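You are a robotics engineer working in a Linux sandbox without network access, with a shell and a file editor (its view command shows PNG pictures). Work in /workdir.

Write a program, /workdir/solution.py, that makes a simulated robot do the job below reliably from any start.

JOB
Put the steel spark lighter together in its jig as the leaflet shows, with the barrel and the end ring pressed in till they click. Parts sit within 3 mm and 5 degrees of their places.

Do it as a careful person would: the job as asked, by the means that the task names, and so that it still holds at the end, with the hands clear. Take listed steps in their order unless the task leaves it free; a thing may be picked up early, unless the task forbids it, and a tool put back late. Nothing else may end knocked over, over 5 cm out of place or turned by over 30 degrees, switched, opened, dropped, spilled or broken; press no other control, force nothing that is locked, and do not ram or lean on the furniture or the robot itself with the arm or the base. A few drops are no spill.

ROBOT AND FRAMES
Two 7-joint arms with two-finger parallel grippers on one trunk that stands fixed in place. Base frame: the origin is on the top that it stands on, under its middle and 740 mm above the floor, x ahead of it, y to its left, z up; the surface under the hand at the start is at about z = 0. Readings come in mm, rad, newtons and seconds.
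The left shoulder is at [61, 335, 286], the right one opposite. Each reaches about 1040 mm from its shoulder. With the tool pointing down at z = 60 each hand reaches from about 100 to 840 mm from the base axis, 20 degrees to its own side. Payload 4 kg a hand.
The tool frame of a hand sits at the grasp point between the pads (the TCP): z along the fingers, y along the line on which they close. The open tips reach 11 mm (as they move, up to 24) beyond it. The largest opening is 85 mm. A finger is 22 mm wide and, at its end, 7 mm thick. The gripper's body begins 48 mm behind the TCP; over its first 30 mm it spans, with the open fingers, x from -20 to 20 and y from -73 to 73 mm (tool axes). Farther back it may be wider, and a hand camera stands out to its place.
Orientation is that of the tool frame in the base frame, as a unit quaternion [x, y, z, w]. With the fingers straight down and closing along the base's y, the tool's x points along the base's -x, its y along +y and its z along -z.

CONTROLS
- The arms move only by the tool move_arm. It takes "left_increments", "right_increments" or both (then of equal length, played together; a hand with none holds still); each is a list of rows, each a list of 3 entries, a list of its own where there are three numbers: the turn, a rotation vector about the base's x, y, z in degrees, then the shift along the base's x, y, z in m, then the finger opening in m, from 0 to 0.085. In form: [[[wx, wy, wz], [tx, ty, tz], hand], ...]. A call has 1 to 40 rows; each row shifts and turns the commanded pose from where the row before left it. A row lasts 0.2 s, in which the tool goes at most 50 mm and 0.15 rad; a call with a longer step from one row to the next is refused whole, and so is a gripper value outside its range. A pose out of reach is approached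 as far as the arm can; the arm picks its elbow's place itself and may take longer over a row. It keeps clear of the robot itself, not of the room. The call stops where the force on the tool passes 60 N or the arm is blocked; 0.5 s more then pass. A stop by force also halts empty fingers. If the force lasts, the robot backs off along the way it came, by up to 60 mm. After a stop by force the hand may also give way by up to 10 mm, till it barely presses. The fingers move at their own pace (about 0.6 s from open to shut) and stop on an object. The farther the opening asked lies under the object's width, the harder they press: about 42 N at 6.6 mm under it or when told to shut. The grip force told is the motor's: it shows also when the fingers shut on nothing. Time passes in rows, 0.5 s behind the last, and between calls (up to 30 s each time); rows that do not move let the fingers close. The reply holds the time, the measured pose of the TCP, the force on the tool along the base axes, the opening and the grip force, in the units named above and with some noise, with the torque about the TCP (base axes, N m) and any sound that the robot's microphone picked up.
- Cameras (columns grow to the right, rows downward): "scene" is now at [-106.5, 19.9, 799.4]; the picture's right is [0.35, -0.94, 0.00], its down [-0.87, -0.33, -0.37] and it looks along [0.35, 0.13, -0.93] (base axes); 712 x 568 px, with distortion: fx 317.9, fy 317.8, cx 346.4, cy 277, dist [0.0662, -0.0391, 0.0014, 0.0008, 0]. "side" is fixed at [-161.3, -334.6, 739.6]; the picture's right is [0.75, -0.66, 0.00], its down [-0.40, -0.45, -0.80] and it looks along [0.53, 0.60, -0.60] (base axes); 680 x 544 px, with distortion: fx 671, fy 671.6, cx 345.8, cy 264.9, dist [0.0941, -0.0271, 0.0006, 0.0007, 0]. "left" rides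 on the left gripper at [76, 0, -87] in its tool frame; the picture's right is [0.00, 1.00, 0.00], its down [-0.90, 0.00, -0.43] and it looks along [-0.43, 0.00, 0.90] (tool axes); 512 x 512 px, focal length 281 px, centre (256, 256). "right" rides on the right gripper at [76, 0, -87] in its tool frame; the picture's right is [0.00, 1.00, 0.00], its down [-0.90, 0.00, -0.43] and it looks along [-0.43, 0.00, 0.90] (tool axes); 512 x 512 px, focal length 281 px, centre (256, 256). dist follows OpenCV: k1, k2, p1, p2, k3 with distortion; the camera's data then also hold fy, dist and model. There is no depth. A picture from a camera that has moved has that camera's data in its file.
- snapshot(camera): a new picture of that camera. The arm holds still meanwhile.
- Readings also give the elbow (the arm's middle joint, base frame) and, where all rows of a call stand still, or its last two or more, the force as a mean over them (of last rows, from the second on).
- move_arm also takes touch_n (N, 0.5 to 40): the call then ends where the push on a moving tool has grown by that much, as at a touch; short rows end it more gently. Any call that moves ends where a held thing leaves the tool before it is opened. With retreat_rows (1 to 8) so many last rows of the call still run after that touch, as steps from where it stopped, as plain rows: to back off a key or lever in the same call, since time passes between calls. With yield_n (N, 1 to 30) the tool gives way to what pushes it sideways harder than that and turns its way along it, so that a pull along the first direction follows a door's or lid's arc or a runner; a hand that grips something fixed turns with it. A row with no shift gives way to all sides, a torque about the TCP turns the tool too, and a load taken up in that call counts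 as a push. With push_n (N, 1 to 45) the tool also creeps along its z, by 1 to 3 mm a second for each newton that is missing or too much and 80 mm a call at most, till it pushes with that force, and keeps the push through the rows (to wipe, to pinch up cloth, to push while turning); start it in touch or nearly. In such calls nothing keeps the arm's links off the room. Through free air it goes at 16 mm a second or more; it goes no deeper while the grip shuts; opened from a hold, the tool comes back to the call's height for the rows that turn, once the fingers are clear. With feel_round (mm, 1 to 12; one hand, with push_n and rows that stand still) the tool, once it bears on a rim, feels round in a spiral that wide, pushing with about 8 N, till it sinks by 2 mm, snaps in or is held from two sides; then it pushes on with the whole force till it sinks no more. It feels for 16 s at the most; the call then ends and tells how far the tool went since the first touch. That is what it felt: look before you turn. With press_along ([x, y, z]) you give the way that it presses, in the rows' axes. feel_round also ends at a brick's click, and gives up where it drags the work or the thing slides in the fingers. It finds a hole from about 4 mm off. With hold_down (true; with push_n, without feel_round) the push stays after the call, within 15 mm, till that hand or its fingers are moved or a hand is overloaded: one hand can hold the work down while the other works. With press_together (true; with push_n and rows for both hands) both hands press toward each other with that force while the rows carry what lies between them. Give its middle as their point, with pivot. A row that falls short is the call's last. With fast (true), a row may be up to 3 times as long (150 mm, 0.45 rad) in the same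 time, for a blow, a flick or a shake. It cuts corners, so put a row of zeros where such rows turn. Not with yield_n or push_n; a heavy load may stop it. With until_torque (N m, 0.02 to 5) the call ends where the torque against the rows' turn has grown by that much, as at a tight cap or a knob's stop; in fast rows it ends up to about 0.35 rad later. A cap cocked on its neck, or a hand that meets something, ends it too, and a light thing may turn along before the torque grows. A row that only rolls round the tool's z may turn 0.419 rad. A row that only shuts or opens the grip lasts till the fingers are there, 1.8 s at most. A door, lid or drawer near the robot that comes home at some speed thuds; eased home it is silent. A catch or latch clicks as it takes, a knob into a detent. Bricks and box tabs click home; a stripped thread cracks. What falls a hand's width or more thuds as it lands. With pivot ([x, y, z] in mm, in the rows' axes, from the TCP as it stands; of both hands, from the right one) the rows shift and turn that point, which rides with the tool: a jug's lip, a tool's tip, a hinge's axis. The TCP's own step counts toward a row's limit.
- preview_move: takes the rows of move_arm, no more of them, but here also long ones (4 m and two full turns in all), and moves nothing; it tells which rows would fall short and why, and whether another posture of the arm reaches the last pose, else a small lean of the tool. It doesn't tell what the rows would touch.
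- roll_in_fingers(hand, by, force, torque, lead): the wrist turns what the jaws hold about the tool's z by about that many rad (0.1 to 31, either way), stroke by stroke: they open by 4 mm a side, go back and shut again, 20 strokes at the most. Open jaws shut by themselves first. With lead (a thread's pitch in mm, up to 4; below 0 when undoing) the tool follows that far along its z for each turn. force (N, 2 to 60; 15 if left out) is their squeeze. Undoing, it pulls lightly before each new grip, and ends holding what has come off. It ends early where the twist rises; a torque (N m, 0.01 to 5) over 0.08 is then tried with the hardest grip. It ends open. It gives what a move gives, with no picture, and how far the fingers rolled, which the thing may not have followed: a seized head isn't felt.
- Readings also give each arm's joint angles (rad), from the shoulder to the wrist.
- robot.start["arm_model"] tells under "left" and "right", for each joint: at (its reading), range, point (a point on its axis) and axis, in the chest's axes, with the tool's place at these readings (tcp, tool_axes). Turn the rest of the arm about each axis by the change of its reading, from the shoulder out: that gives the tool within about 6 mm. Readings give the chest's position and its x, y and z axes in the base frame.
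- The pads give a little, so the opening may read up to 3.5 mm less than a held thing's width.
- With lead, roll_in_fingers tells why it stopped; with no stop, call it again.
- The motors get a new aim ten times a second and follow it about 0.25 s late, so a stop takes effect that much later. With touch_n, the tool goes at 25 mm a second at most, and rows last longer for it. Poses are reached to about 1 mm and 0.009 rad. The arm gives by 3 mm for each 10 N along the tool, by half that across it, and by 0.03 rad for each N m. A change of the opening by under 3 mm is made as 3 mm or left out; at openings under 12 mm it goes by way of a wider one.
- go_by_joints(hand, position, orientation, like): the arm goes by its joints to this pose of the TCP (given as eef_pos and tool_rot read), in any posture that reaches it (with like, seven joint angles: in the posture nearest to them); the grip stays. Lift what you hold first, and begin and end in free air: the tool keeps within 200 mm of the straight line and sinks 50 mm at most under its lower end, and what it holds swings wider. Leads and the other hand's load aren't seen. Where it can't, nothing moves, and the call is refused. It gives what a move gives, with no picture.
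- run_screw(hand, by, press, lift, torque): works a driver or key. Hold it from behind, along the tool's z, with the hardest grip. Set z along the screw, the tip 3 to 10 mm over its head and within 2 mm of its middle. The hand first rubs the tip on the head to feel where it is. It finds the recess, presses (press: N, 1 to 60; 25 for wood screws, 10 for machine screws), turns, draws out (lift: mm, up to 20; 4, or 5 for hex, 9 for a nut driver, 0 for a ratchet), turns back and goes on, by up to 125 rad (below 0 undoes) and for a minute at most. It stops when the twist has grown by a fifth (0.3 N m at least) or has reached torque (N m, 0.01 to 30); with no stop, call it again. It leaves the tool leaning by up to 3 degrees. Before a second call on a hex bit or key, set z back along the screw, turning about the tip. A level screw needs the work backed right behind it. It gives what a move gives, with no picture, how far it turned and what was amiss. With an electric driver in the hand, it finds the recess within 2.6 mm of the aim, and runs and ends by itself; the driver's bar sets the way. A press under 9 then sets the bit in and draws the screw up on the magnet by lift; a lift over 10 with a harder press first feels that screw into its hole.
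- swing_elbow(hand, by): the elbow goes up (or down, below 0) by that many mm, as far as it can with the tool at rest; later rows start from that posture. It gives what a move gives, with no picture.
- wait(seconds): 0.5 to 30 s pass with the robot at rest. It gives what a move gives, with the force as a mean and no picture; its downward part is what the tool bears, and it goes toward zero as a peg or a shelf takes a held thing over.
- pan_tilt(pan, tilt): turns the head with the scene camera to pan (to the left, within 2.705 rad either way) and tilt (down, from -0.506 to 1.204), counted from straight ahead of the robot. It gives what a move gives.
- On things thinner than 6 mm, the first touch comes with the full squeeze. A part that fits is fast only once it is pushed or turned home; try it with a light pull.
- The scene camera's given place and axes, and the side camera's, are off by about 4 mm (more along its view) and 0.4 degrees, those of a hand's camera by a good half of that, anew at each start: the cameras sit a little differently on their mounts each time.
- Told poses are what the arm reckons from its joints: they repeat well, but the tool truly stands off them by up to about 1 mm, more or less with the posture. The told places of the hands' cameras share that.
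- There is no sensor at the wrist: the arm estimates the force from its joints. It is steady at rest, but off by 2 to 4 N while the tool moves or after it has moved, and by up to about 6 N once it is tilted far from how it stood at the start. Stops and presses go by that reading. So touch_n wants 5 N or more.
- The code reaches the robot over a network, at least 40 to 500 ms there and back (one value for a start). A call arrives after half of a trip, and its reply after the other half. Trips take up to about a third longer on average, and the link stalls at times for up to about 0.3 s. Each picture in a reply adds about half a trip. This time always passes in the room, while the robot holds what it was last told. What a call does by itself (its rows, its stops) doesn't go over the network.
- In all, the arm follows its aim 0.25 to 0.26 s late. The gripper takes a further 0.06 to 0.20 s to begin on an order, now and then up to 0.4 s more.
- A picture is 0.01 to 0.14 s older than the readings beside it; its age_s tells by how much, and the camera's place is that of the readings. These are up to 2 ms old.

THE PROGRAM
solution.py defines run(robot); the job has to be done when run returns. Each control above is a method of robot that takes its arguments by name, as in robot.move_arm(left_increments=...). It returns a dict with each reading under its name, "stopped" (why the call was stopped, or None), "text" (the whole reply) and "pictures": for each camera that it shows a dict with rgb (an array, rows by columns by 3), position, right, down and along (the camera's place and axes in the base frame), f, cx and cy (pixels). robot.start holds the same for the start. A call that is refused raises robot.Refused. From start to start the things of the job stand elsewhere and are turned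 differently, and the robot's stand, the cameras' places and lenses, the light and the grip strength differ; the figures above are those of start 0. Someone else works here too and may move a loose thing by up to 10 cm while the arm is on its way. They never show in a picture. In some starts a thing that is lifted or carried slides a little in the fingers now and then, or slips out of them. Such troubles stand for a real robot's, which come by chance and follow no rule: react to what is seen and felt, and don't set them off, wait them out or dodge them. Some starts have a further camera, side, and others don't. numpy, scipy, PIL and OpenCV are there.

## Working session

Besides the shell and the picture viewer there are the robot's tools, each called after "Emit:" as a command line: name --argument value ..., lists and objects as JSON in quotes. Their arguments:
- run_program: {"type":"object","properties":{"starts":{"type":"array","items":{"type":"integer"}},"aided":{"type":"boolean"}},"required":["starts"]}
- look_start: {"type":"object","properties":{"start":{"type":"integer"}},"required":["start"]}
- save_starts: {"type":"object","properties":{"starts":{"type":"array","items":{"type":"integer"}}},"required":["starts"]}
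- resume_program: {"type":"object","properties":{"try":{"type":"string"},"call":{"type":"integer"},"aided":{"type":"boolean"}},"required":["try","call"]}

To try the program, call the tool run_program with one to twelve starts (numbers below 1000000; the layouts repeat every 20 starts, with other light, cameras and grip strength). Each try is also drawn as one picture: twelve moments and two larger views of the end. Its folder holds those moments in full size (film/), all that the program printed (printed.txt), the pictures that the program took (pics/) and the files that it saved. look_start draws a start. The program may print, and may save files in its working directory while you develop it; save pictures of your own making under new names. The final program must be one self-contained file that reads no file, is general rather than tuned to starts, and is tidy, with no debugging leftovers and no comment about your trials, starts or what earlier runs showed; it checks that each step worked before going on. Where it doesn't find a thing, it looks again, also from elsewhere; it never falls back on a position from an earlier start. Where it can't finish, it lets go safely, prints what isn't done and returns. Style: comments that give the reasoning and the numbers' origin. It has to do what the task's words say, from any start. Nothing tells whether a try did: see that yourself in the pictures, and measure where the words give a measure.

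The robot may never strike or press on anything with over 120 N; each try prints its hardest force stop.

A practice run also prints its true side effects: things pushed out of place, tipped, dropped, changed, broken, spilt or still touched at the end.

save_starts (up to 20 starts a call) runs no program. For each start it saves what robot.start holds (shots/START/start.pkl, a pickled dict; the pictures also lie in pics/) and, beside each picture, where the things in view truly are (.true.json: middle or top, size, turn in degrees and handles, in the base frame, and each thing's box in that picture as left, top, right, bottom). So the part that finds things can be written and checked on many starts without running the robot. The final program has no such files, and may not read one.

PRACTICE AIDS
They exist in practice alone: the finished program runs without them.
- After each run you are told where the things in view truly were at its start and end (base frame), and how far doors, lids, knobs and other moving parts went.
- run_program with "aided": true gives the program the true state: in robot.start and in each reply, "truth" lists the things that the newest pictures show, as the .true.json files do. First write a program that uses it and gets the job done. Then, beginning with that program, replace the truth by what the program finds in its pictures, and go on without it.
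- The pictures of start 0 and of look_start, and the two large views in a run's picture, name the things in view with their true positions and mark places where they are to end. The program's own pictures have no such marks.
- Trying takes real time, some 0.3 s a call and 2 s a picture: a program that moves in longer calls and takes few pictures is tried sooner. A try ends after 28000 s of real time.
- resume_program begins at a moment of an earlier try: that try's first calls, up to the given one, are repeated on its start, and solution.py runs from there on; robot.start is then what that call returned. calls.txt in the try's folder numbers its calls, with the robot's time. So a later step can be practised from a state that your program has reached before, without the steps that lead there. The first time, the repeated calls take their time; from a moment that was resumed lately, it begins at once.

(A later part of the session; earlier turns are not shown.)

View /workdir/m_side.png

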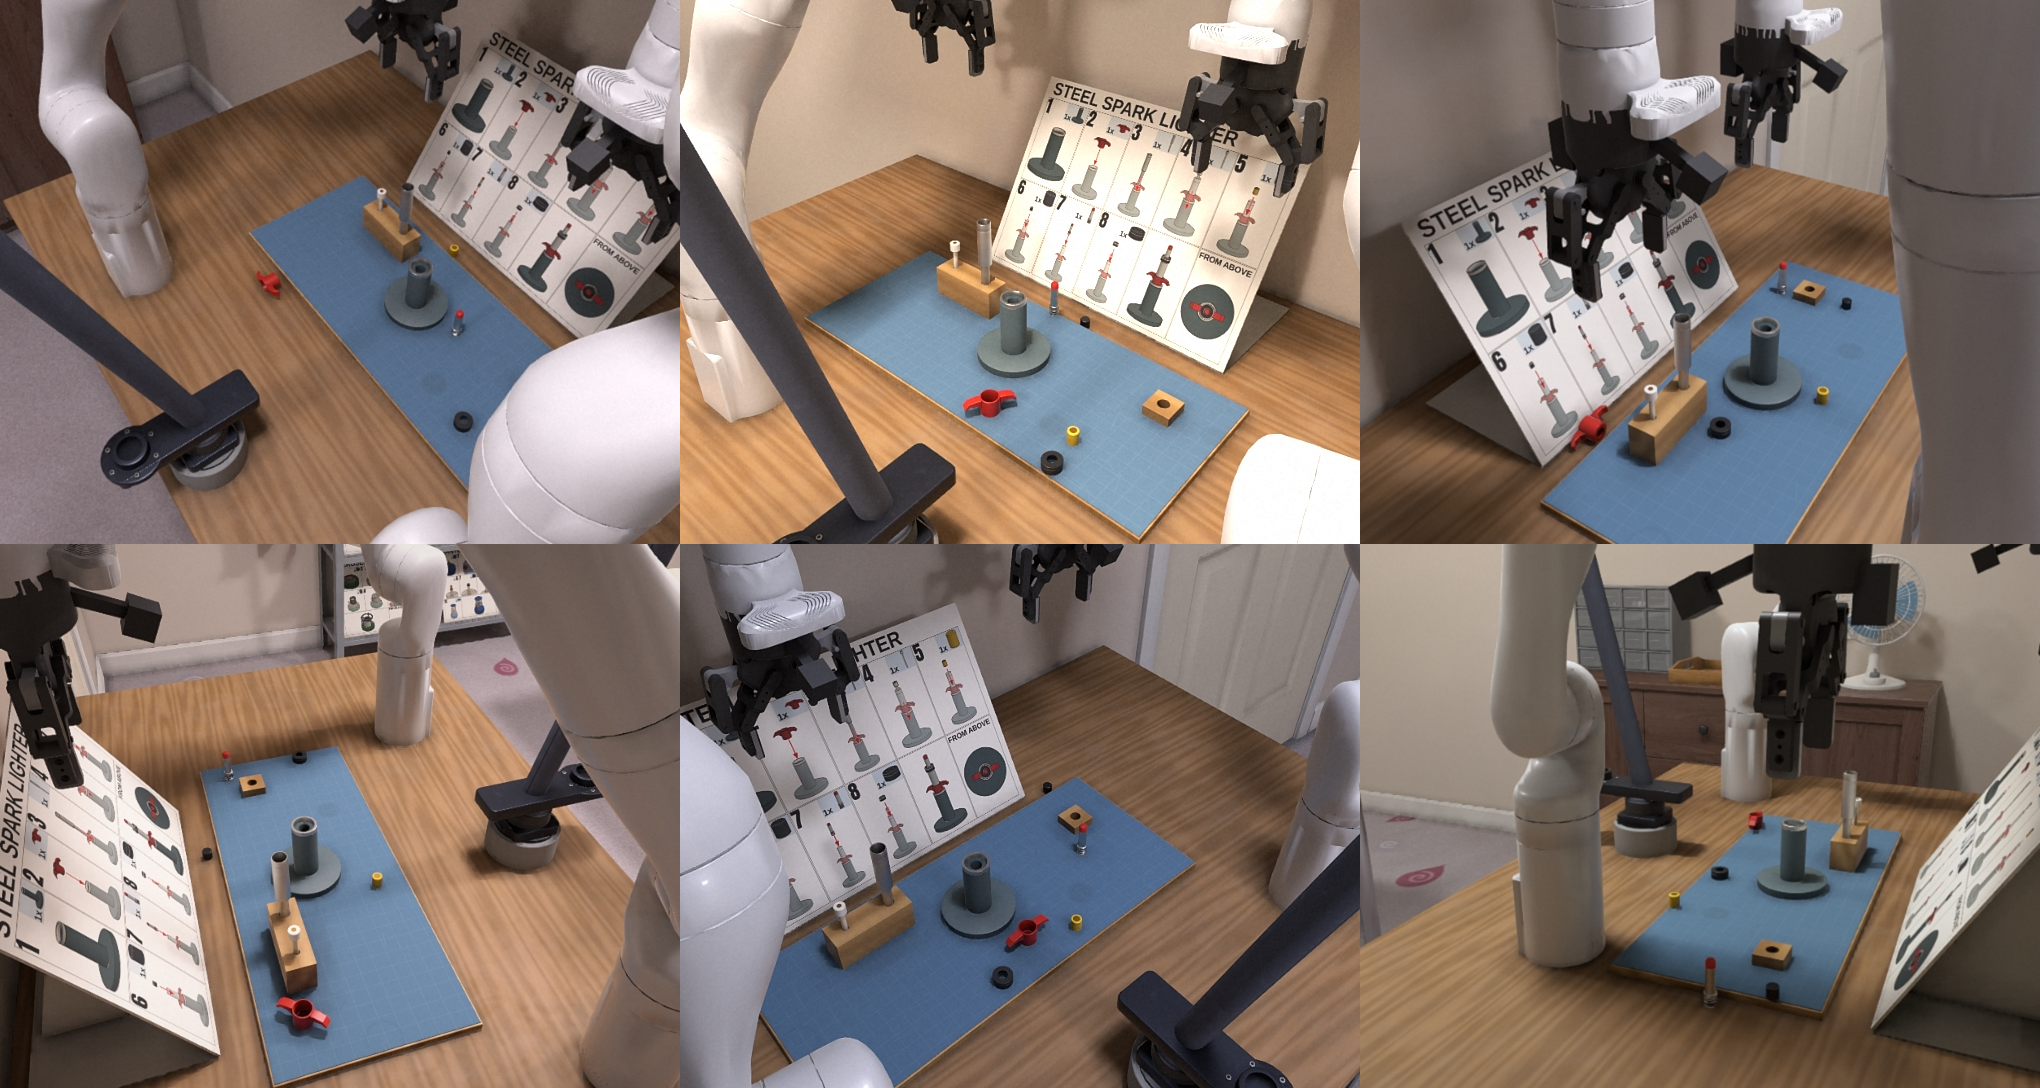

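View /workdir/m_side2.png

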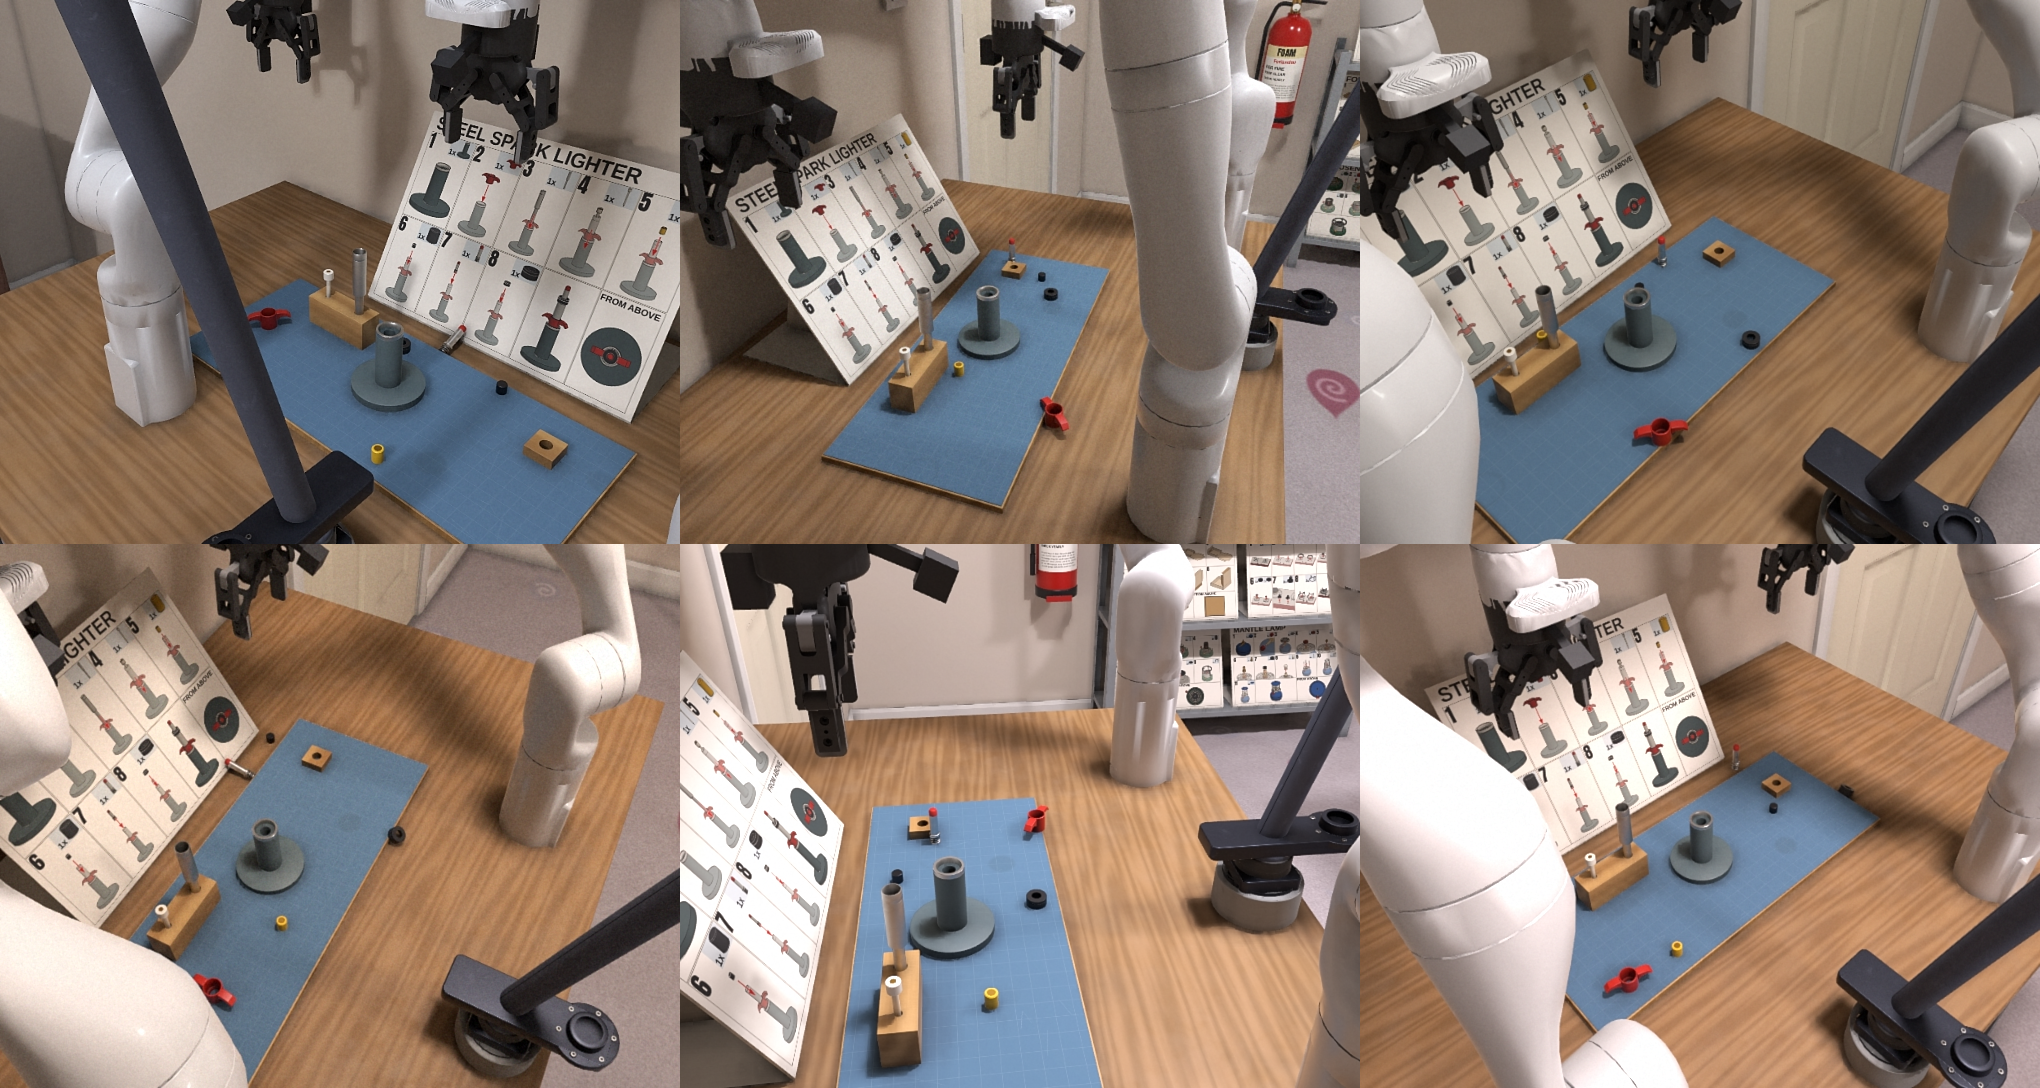

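```bash
cd /workdir; mkdir -p dev; cat > dev/base.py <<'E'
import numpy as np, cv2, pickle
from scipy.spatial.transform import Rotation as Rot
DOWN=np.array([[-1.,0,0],[0,1,0],[0,0,-1]])
def Rz(a): return Rot.from_euler('z',a,degrees=True).as_matrix()
def Ry(a): return Rot.from_euler('y',a,degrees=True).as_matrix()
def Rx(a): return Rot.from_euler('x',a,degrees=True).as_matrix()
class Arm:
    def __init__(s,robot,side):
        s.r=robot;s.side=side;s.gap=85;s.up(robot.start);s.gap=min(85,s.last[side+'_finger_gap'])
    def up(s,rep):
        s.last=rep;s.p=np.array(rep[s.side+'_eef_pos'],float);s.R=Rot.from_quat(rep[s.side+'_tool_rot']).as_matrix();return rep
    def rows(s,p,R,gap,step=40,rstep=8):
        d=np.array(p,float)-s.p; w=Rot.from_matrix(R@s.R.T).as_rotvec(degrees=True)
        n=max(1,int(np.ceil(max(np.linalg.norm(d)/step,np.linalg.norm(w)/rstep))))
        return [[list(w/n),list(d/n/1000),gap/1000]]*n
    def go(s,p=None,R=None,gap=None,step=40,rstep=8,hold=0,**k):
        if p is None:p=s.p
        if R is None:R=s.R
        if gap is not None:s.gap=gap
        rows=s.rows(p,R,s.gap,step,rstep)+[[[0,0,0],[0,0,0],s.gap/1000]]*hold
        for i in range(0,len(rows),40):
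            rep=s.up(s.r.move_arm(**{s.side+'_increments':rows[i:i+40]},**k))
        return rep
    def say(s,tag=''):
        L=s.last;sd=s.side
        print(tag,'t',L['clock'],'p',s.p,'F',L[sd+'_force'],'T',L[sd+'_wrist_torque'],'gap',L[sd+'_finger_gap'],L[sd+'_finger_force'],'stop',L['stopped'],[l for l in L['text'].split('\n') if not l.startswith(('left_','right_','clock','chest','head'))])
    def snap(s):
        return s.r.snapshot(camera=s.side)
    def campose(s,target,dist,R,off=(0,0)):
        "TCP such that the camera sees target at dist, at normalised offset"
        along=R@np.array([-.43,0,.903]);down=R@np.array([-.903,0,-.43]);right=R@np.array([0,1.,0])
        v=along+off[0]*right+off[1]*down;v/=np.linalg.norm(v)
        return np.array(target)-dist*v-R@np.array([76,0,-87.])
E
cat dev/base.py > solution.py; cat >> solution.py <<'E'
def run(robot):
    A=Arm(robot,'right');B=Arm(robot,'left')
    B.go([400,560,350])
    R=Ry(-50)@DOWN
    for z in (200,80):
      for y in (-20,70,160,250):
        t=[468+z*.5,y,z]
        p=A.campose(t,150,R,(0,-.22))
        p[2]=max(p[2],175)
        print(p)
        A.go(p,R);A.say()
        rep=A.snap()
    print(rep.keys()); print(rep['text'])
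    print(A.last.keys(), A.last['pictures'].keys()); print(A.last['text'])
E
```

```text
(no output)
```

Emit:
run_program --starts '[0]' --aided true

```text
start 0: the program ran to its end; ended at 16 s after 17 calls; force stops 0; side effects: none; picture: runs/002_start0/film.png
truly, at the start (base frame, mm): finger grip middle [256.0, 320.0, 23.0], turned 69.0 degrees; long electrode middle [367.0, 278.0, 54.0], turned -90.0 degrees; piezo crystal middle [212.0, 205.0, 20.0], turned -91.0 degrees; striker slug middle [419.0, 83.0, 18.0], turned 100.0 degrees; push plunger middle [439.0, -81.0, 26.0], turned 89.0 degrees; steel barrel middle [367.0, 218.0, 82.0], turned -90.0 degrees; end ring middle [265.0, 197.0, 17.0], turned -124.0 degrees; upright jig middle [315.0, 120.0, 57.0], turned -90.0 degrees; spark lighter leaflet middle [565.0, 120.0, 133.0], turned -90.0 degrees; spark lighter board middle [305.0, 120.0, 28.0], turned -90.0 degrees
truly, at the end (base frame, mm): finger grip middle [256.0, 320.0, 23.0], turned 69.0 degrees; long electrode middle [367.0, 278.0, 54.0], turned -90.0 degrees; piezo crystal middle [212.0, 205.0, 20.0], turned -91.0 degrees; striker slug middle [419.0, 83.0, 18.0], turned 100.0 degrees; push plunger middle [439.0, -81.0, 26.0], turned 89.0 degrees; steel barrel middle [367.0, 218.0, 82.0], turned -90.0 degrees; end ring middle [265.0, 197.0, 17.0], turned -124.0 degrees; spark lighter leaflet middle [565.0, 120.0, 133.0], turned -90.0 degrees; upright jig middle [315.0, 120.0, 57.0], turned -90.0 degrees; spark lighter board middle [305.0, 120.0, 28.0], turned -90.0 degrees
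5] F [2.7, 3.5, -1.0] T [-0.68, -0.25, -0.19] gap 85.3 0.0 stop None ["right joints allow a turn about the tool's z of: [5.934, -1.571]"]
[549.78033877 250.         270.26494116]
 t 8.8 p [549.2 250.1 271.1] F [0.7, 2.2, -0.2] T [-0.48, -0.32, -0.05] gap 85.3 0.1 stop None ["right joints allow a turn about the tool's z of: [5.585, -1.396]"]
[489.78033877 -20.         175.        ]
 t 11.3 p [488.9 -20.  174.9] F [1.2, 4.0, 0.0] T [-0.59, -0.05, -0.38] gap 85.3 0.1 stop None ["right joints allow a turn about the tool's z of: [6.283, -3.84]"]
[489.78033877  70.         175.        ]
 t 12.7 p [490.7  69.8 174.5] F [2.6, 3.7, -1.2] T [-0.57, -0.3, -0.33] gap 85.3 0.1 stop None ["right joints allow a turn about the tool's z of: [3.316, -2.094]"]
[489.78033877 160.         175.        ]
 t 14.3 p [489.9 160.2 175.5] F [1.2, 4.1, -1.1] T [-0.68, -0.4, -0.19] gap 85.3 0.0 stop None ["right joints allow a turn about the tool's z of: [3.491, -1.92]"]
[489.78033877 250.         175.        ]
 t 15.7 p [490.6 249.9 174.5] F [0.6, 1.9, -2.3] T [-0.43, -0.58, 0.06] gap 85.3 0.1 stop None ["right joints allow a turn about the tool's z of: [5.411, -1.745]"]
dict_keys(['stopped', 'text', 'taken', 'truth', 'pictures'])
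taken
dict_keys(['stopped', 'text', 'clock', 'left_eef_pos', 'left_tool_rot', 'left_force', 'left_wrist_torque', 'left_finger_gap', 'left_finger_force', 'left_joint angles', 'left_elbow', 'right_eef_pos', 'right_tool_rot', 'right_force', 'right_wrist_torque', 'right_finger_gap', 'right_finger_force', 'right_joint angles', 'right_elbow', "right joints allow a turn about the tool's z of", 'chest position', 'chest axes', 'head pan, tilt', 'truth', 'pictures']) dict_keys([])
clock: 15.7
left_eef_pos: [401.2, 559.1, 350.2]
left_tool_rot: [0.002, 1.0, -0.001, 0.0]
left_force: [-0.2, 1.1, -0.2]
left_wrist_torque: [-0.22, -0.06, 0.11]
left_finger_gap: 85.3
left_finger_force: 0.0
left_joint angles: [-0.068, 0.265, 0.71, 1.464, -0.175, 1.477, -2.36]
left_elbow: [174.0, 345.0, 691.1]
right_eef_pos: [490.6, 249.9, 174.5]
right_tool_rot: [0.0, 0.907, 0.0, 0.421]
right_force: [0.6, 1.9, -2.3]
right_wrist_torque: [-0.43, -0.58, 0.06]
right_finger_gap: 85.3
right_finger_force: 0.1
right_joint angles: [1.429, 0.962, 0.393, 1.168, 0.679, 0.855, 1.489]
right_elbow: [115.0, 11.8, 525.2]
right joints allow a turn about the tool's z of: [5.411, -1.745]
chest position: [0.0, -0.2, 285.7]
chest axes: [[1.0, 0.0, 0.0], [0.0, 1.0, 0.0], [0.0, 0.0, 1.0]]
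head pan, tilt: [0.358, 1.19]
```

```bash
cd /workdir; ls runs runs/002_start0 runs/002_start0/*/; cat runs/002_start0/calls.txt | cut -c1-200; cat > mont.py <<'E'
import sys,cv2,numpy as np
def mont(files,out,cols=4,scale=1.0,rot=False,crop=None):
    ims=[]
    for f in files:
        im=cv2.imread(f) if isinstance(f,str) else f
        if crop: im=im[crop[1]:crop[3],crop[0]:crop[2]]
        if rot: im=im[::-1,::-1]
        im=cv2.resize(im,None,fx=scale,fy=scale,interpolation=cv2.INTER_CUBIC)
        if isinstance(f,str): cv2.putText(im,f.split('/')[-1][:-4],(4,16),0,.55,(0,255,255),1)
        ims.append(im)
    h=max(i.shape[0] for i in ims);w=max(i.shape[1] for i in ims)
    rows=(len(ims)+cols-1)//cols
    M=np.zeros((rows*h,cols*w,3),np.uint8)
    for k,i in enumerate(ims): M[k//cols*h:k//cols*h+i.shape[0],k%cols*w:k%cols*w+i.shape[1]]=i
    cv2.imwrite(out,M)
E
python3 -c "
from mont import *; import glob
f=sorted(glob.glob('runs/002_start0/pics/*right.png'));print(f)
mont(f[-8:-4],'a.png',2,2,True,(0,0,512,340));mont(f[-4:],'b.png',2,2,True,(0,0,512,340))"
```

```text
runs:
002_start0

runs/002_start0:
calls.txt
film
film.png
pics
printed.txt
solution.py

runs/002_start0/film/:
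00_0s.png
01_0s.png
02_6s.png
03_6s.png
04_6s.png
05_6s.png
06_11s.png
07_11s.png
08_11s.png
09_11s.png
10_16s.png
11_16s.png

runs/002_start0/pics/:
000_left.json
000_left.png
000_right.json
000_right.png
000_scene.json
000_scene.png
000_side.json
000_side.png
003_right.json
003_right.png
006_right.json
006_right.png
008_right.json
008_right.png
010_right.json
010_right.png
013_right.json
013_right.png
015_right.json
015_right.png
017_right.json
017_right.png
019_right.json
019_right.png
1 2.2 s move_arm
2 4.3 s move_arm
3 4.5 s snapshot
4 5.7 s move_arm
5 5.9 s snapshot
6 7.2 s move_arm
7 7.4 s snapshot
8 8.8 s move_arm
9 8.9 s snapshot
10 11.3 s move_arm
11 11.4 s snapshot
12 12.7 s move_arm
13 12.9 s snapshot
14 14.3 s move_arm
15 14.4 s snapshot
16 15.7 s move_arm
17 15.9 s snapshot
['runs/002_start0/pics/000_right.png', 'runs/002_start0/pics/003_right.png', 'runs/002_start0/pics/006_right.png', 'runs/002_start0/pics/008_right.png', 'runs/002_start0/pics/010_right.png', 'runs/002_start0/pics/013_right.png', 'runs/002_start0/pics/015_right.png', 'runs/002_start0/pics/017_right.png', 'runs/002_start0/pics/019_right.png']
```

View /workdir/a.png

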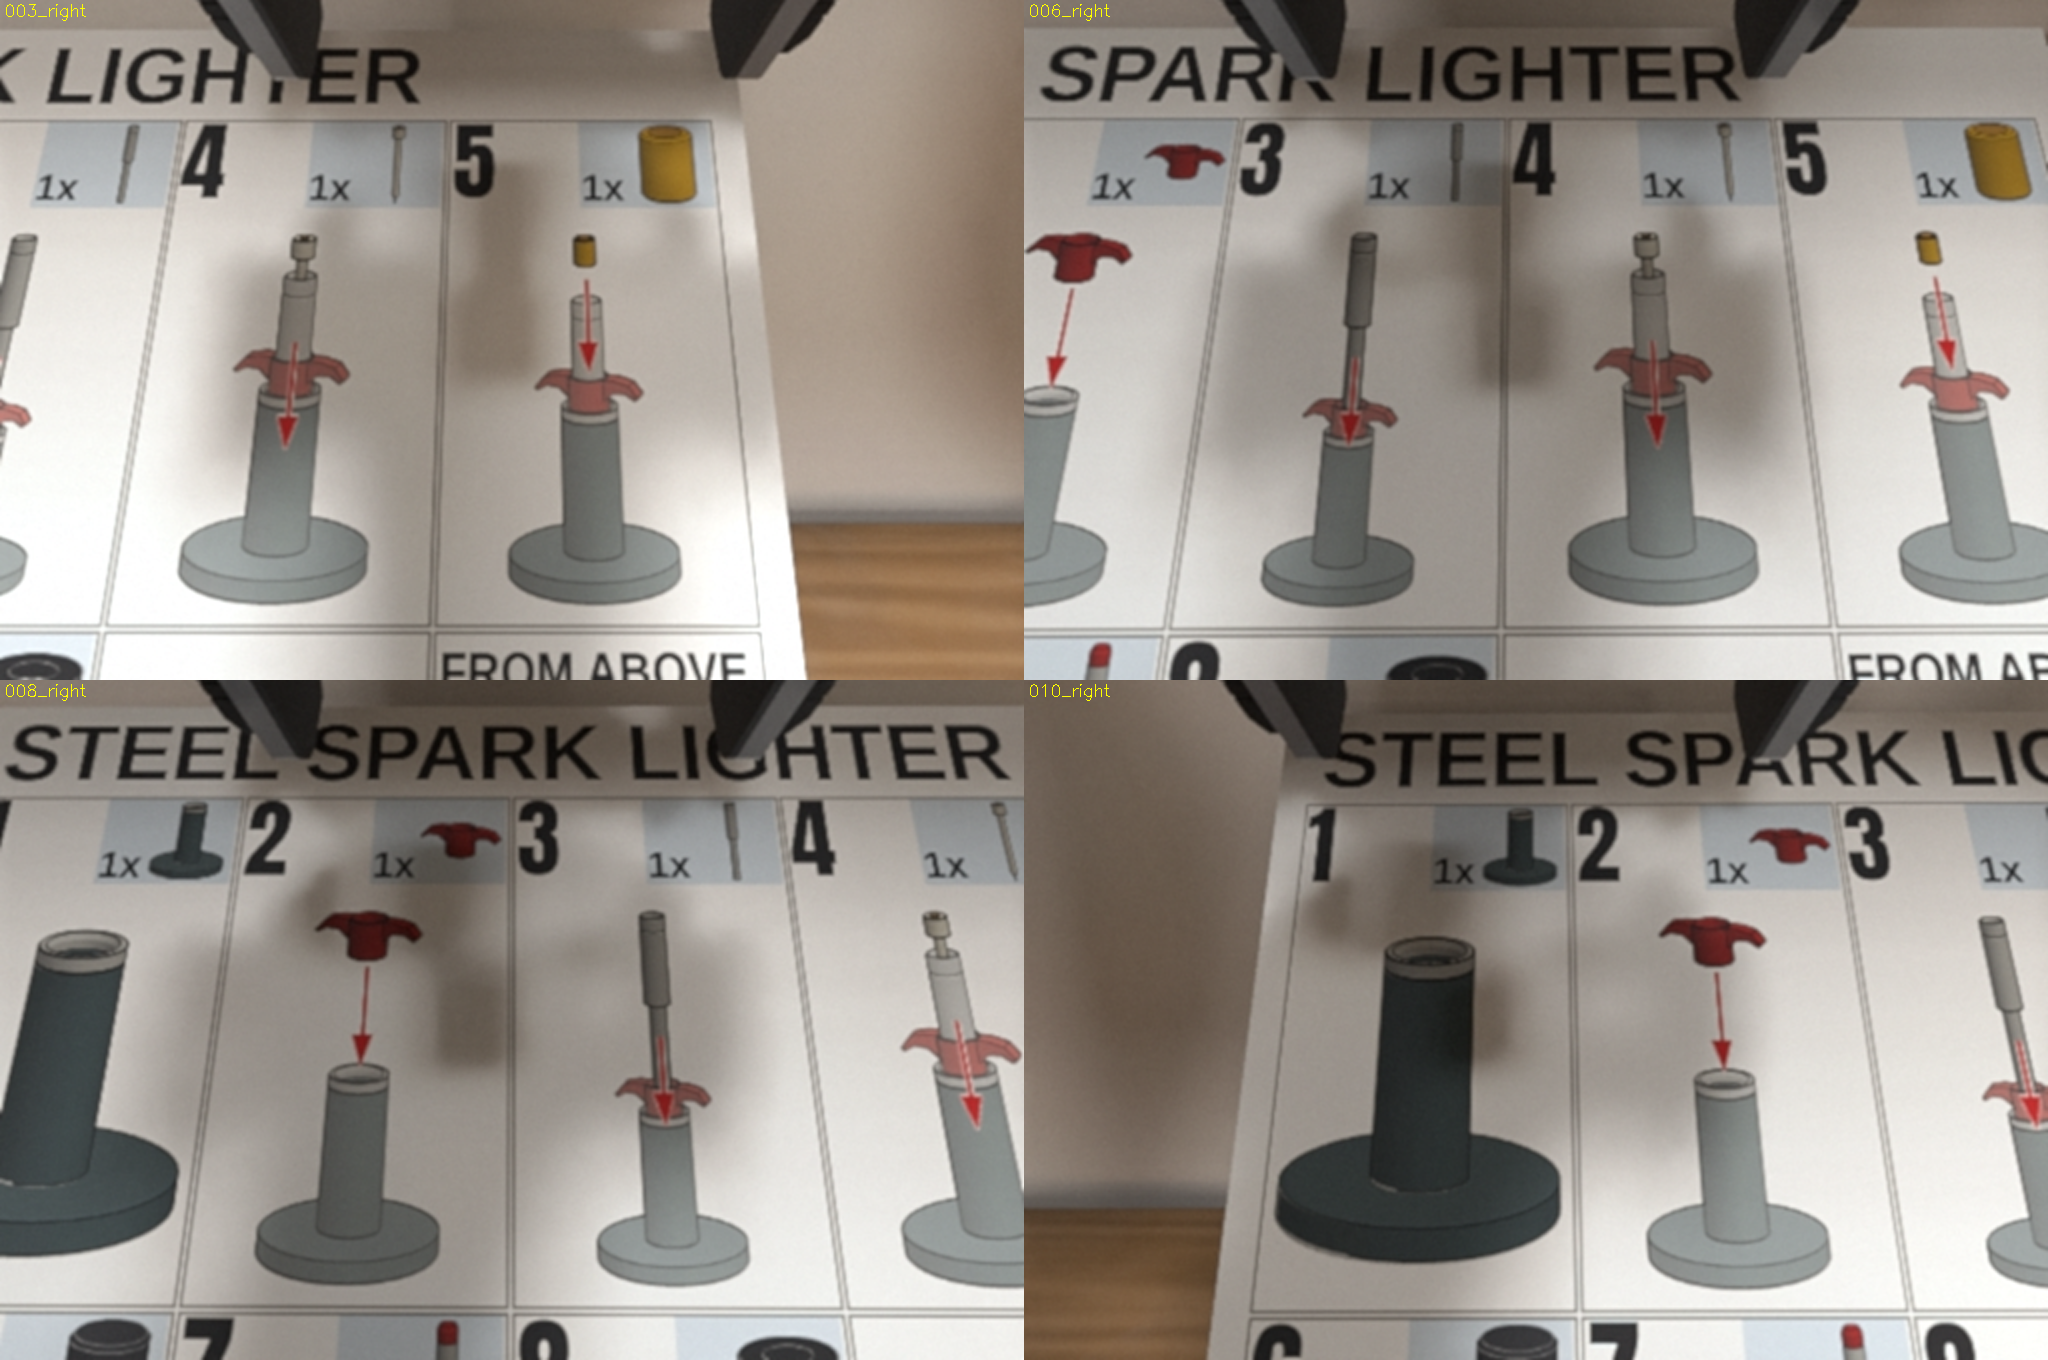

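View /workdir/b.png

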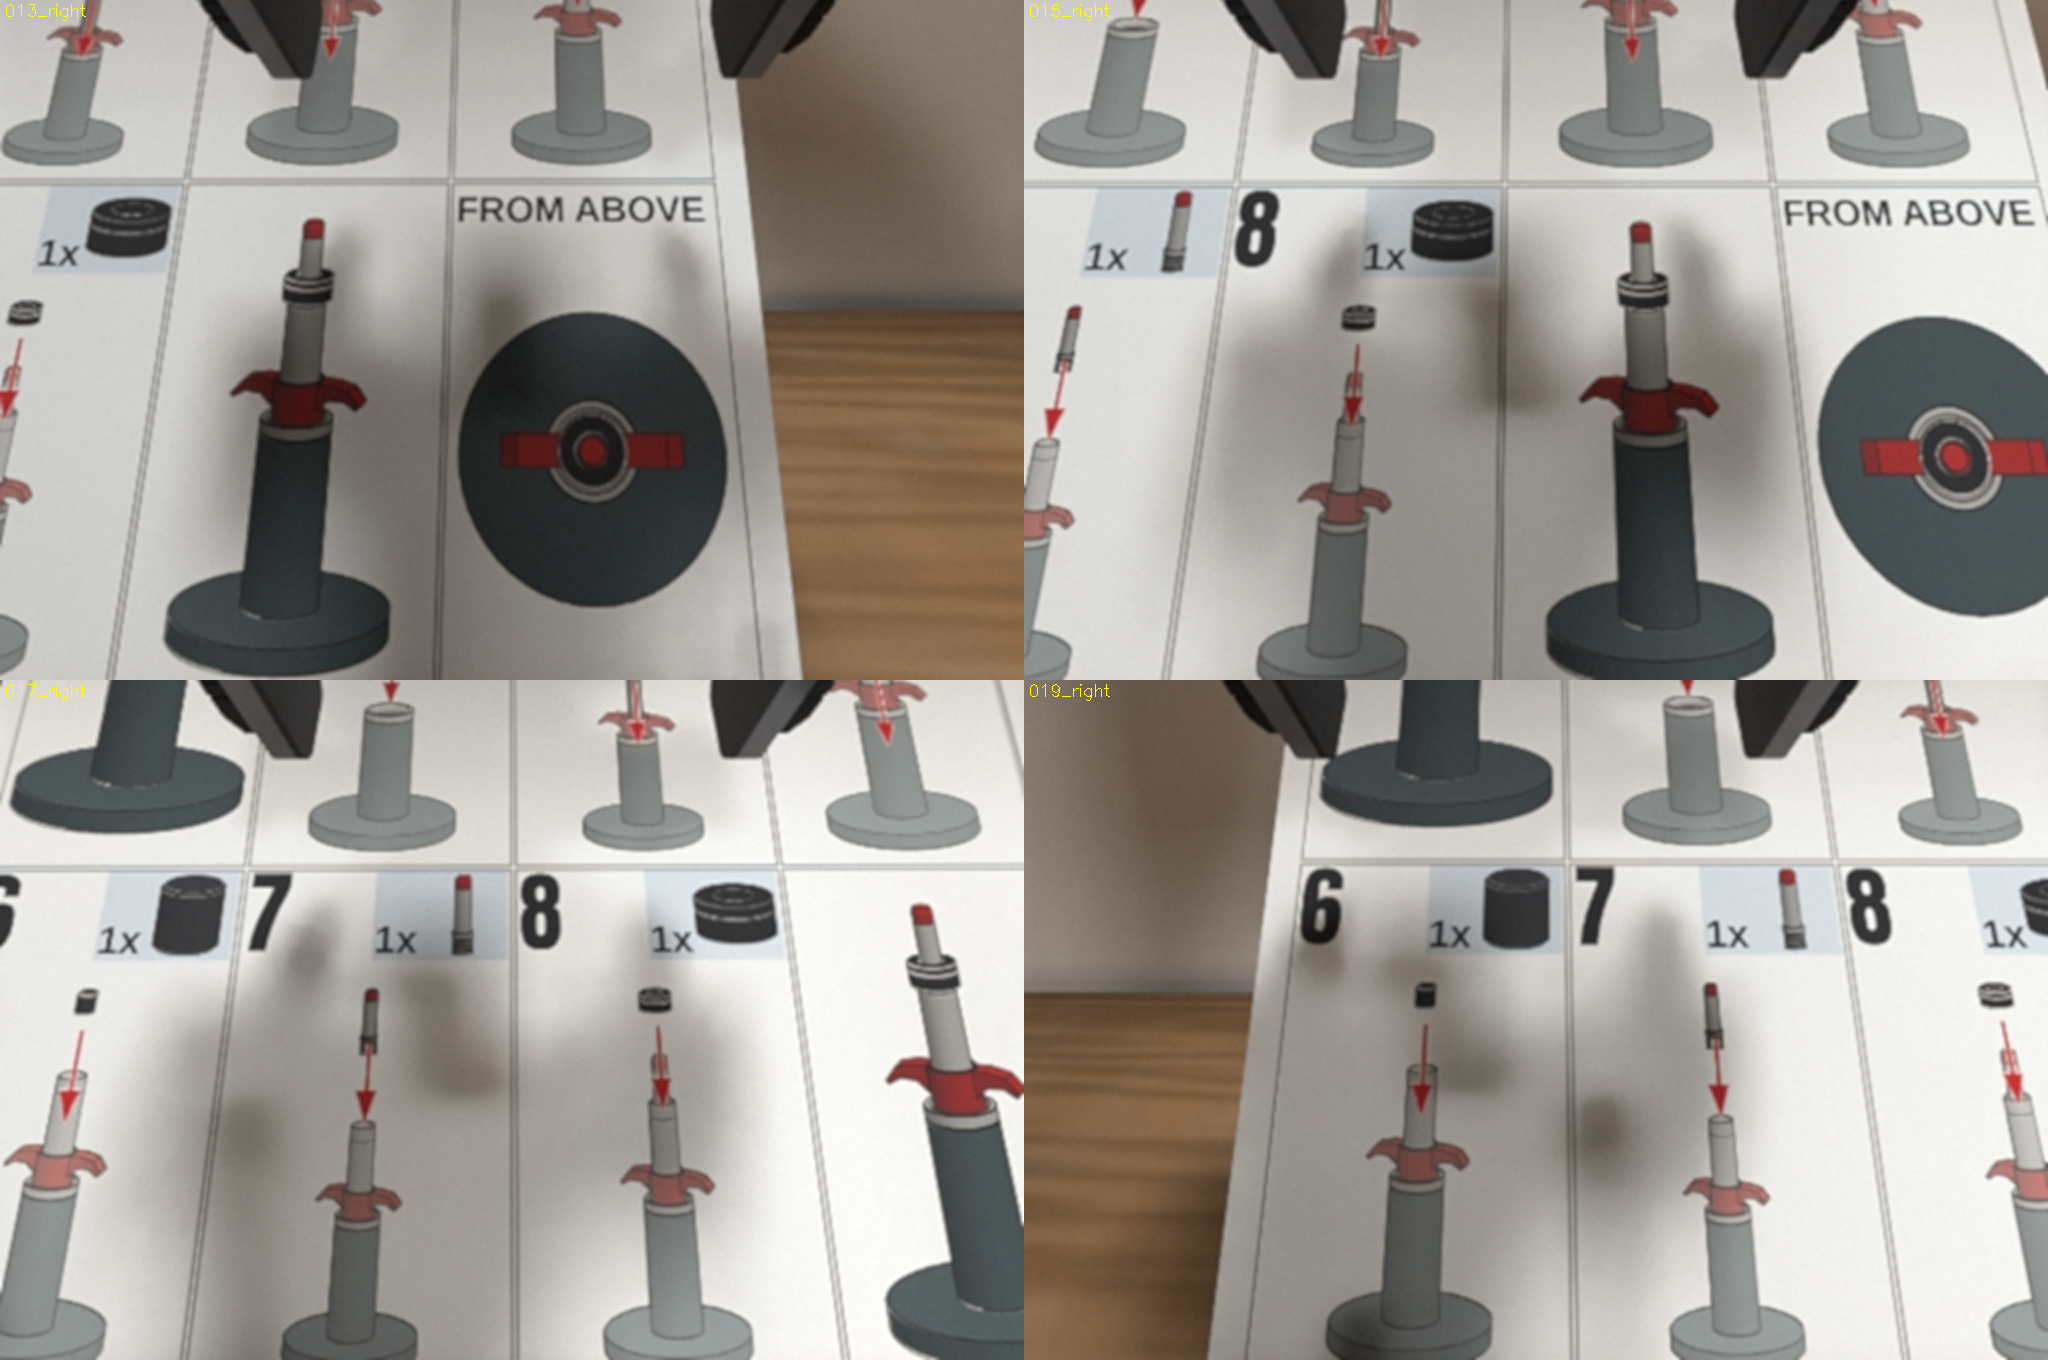

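```bash
cd /workdir; cat dev/base.py > solution.py; cat >> solution.py <<'E'
def run(robot):
    A=Arm(robot,'right');B=Arm(robot,'left')
    T={o['name']:np.array(o['centre']) for o in robot.start['truth']}
    print(robot.start['truth'][0])
    def look(A,t,d,R,off=(0,-.1),zmin=60):
        p=A.campose(t,d,R,off); p[2]=max(p[2],zmin)
        A.go([A.p[0],A.p[1],max(A.p[2],220)]); A.go([p[0],p[1],220],R); A.go(p); A.say(); A.snap()
    B.go([400,560,350])
    look(A,[315,120,103],125,DOWN,zmin=125)
    look(A,[315,120,103],125,Ry(25)@DOWN,zmin=140)
    look(A,T['end ring'],130,Rz(180)@DOWN,zmin=45)
    look(A,T['piezo crystal'],130,Rz(180)@DOWN,zmin=45)
    look(A,T['striker slug'],130,Rz(90)@DOWN,zmin=60)
    look(A,T['push plunger'],150,Rz(90)@Ry(-15)@DOWN,zmin=70)
    look(A,[367,218,150],125,DOWN,zmin=175)
    A.go([A.p[0],A.p[1],250]);A.go([350,-200,300],DOWN)
    look(B,T['finger grip'],130,DOWN,zmin=45)
    look(B,T['finger grip'],130,Rz(-20)@Ry(-30)@DOWN,zmin=60)
    look(B,[367,278,97],125,DOWN,zmin=125)
    look(B,[367,278,97],170,Rz(-60)@Ry(-25)@DOWN,zmin=180)
E
```

```text
(no output)
```

Emit:
run_program --starts '[0]' --aided true

```text
start 0: the program ran to its end; ended at 70 s after 47 calls; force stops 0; side effects: none; picture: runs/003_start0/film.png
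truly, at the start (base frame, mm): finger grip middle [256.0, 320.0, 23.0], turned 69.0 degrees; long electrode middle [367.0, 278.0, 54.0], turned -90.0 degrees; piezo crystal middle [212.0, 205.0, 20.0], turned -91.0 degrees; striker slug middle [419.0, 83.0, 18.0], turned 100.0 degrees; push plunger middle [439.0, -81.0, 26.0], turned 89.0 degrees; steel barrel middle [367.0, 218.0, 82.0], turned -90.0 degrees; end ring middle [265.0, 197.0, 17.0], turned -124.0 degrees; upright jig middle [315.0, 120.0, 57.0], turned -90.0 degrees; spark lighter leaflet middle [565.0, 120.0, 133.0], turned -90.0 degrees; spark lighter board middle [305.0, 120.0, 28.0], turned -90.0 degrees
truly, at the end (base frame, mm): finger grip middle [256.0, 320.0, 23.0], turned 69.0 degrees; long electrode middle [367.0, 278.0, 54.0], turned -90.0 degrees; piezo crystal middle [212.0, 205.0, 20.0], turned -91.0 degrees; striker slug middle [419.0, 83.0, 18.0], turned 100.0 degrees; push plunger middle [439.0, -81.0, 26.0], turned 89.0 degrees; steel barrel middle [367.0, 218.0, 82.0], turned -90.0 degrees; end ring middle [265.0, 197.0, 17.0], turned -124.0 degrees; upright jig middle [315.0, 120.0, 57.0], turned -90.0 degrees; spark lighter board middle [305.0, 120.0, 28.0], turned -90.0 degrees; spark lighter leaflet middle [565.0, 120.0, 133.0], turned -90.0 degrees
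{'name': 'finger grip', 'centre': [256.0, 320.0, 23.0], 'size': [65.0, 24.0, 24.0], 'yaw': 69.0, 'tilt': 0, 'foot_top_z': [11.0, 35.0]}
 t 6.4 p [348.2 120.7 133.6] F [-1.7, -0.8, -0.8] T [0.01, -0.23, -0.12] gap 85.3 0.1 stop None ["right joints allow a turn about the tool's z of: [5.934, -1.571]"]
 t 10.6 p [358.6 120.2 139.8] F [0.7, -0.9, 1.9] T [0.1, 0.08, -0.23] gap 85.3 0.1 stop None ["right joints allow a turn about the tool's z of: [5.934, -1.396]"]
 t 18.8 p [233.  196.9  52.5] F [-0.9, -1.9, 0.8] T [0.26, -0.14, -0.29] gap 85.3 0.0 stop None ["right joints allow a turn about the tool's z of: [6.283, -0.175]"]
 t 24.2 p [179.8 204.7  54.9] F [-0.8, 0.3, -0.1] T [-0.07, 0.01, -0.08] gap 85.3 0.0 stop None ["right joints allow a turn about the tool's z of: [6.283, -0.175]"]
 t 30.6 p [418.8 115.6  59.7] F [-2.3, -0.3, 0.4] T [-0.07, -0.36, -0.13] gap 85.3 0.0 stop None ["right joints allow a turn about the tool's z of: [6.283, 0.0]"]
 t 37.1 p [439.5 -70.7  85.3] F [-1.4, 0.2, 1.0] T [-0.05, -0.44, 0.04] gap 85.3 0.0 stop None ["right joints allow a turn about the tool's z of: [6.109, 0.0]"]
 t 43.6 p [401.  218.6 179.9] F [-1.3, -0.1, 0.0] T [-0.06, -0.25, -0.05] gap 85.3 0.0 stop None ["right joints allow a turn about the tool's z of: [4.887, -1.396]"]
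 t 55.4 p [288.4 320.4  58.4] F [0.3, -0.3, -0.9] T [-0.05, -0.1, 0.05] gap 85.3 0.0 stop None ["left joints allow a turn about the tool's z of: [5.76, -1.396]"]
 t 60.9 p [272.4 316.9 220. ] F [0.4, 0.4, 0.6] T [-0.15, -0.04, 0.15] gap 85.3 0.0 stop None ['left hand out of reach, approached as far as the arm can: row 1 (row 1: joint 4 at its end (1 is at the shoulder); short by 37.0 mm and 0.0 rad)', "left joints allow a turn about the tool's z of: [5.061, -2.269]"]
 t 64.8 p [399.5 278.3 127.7] F [-0.5, 0.5, 0.6] T [0.0, -0.08, 0.22] gap 85.3 0.0 stop None ["left joints allow a turn about the tool's z of: [6.109, -1.047]"]
 t 69.7 p [359.2 290.3 179.3] F [-0.7, 1.4, 1.0] T [-0.16, -0.23, 0.24] gap 85.3 0.0 stop None ["left joints allow a turn about the tool's z of: [4.189, -2.618]"]
```

```bash
cd /workdir; python3 -c "
from mont import *; import glob
f=[x for x in sorted(glob.glob('runs/003_start0/pics/*.png')) if '/000' not in x];print(f)
mont(f,'a.png',4,2,True,(128,90,384,346))"
```

```text
['runs/003_start0/pics/006_right.png', 'runs/003_start0/pics/010_right.png', 'runs/003_start0/pics/016_right.png', 'runs/003_start0/pics/021_right.png', 'runs/003_start0/pics/026_right.png', 'runs/003_start0/pics/031_right.png', 'runs/003_start0/pics/036_right.png', 'runs/003_start0/pics/044_left.png', 'runs/003_start0/pics/049_left.png', 'runs/003_start0/pics/053_left.png', 'runs/003_start0/pics/058_left.png']
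```

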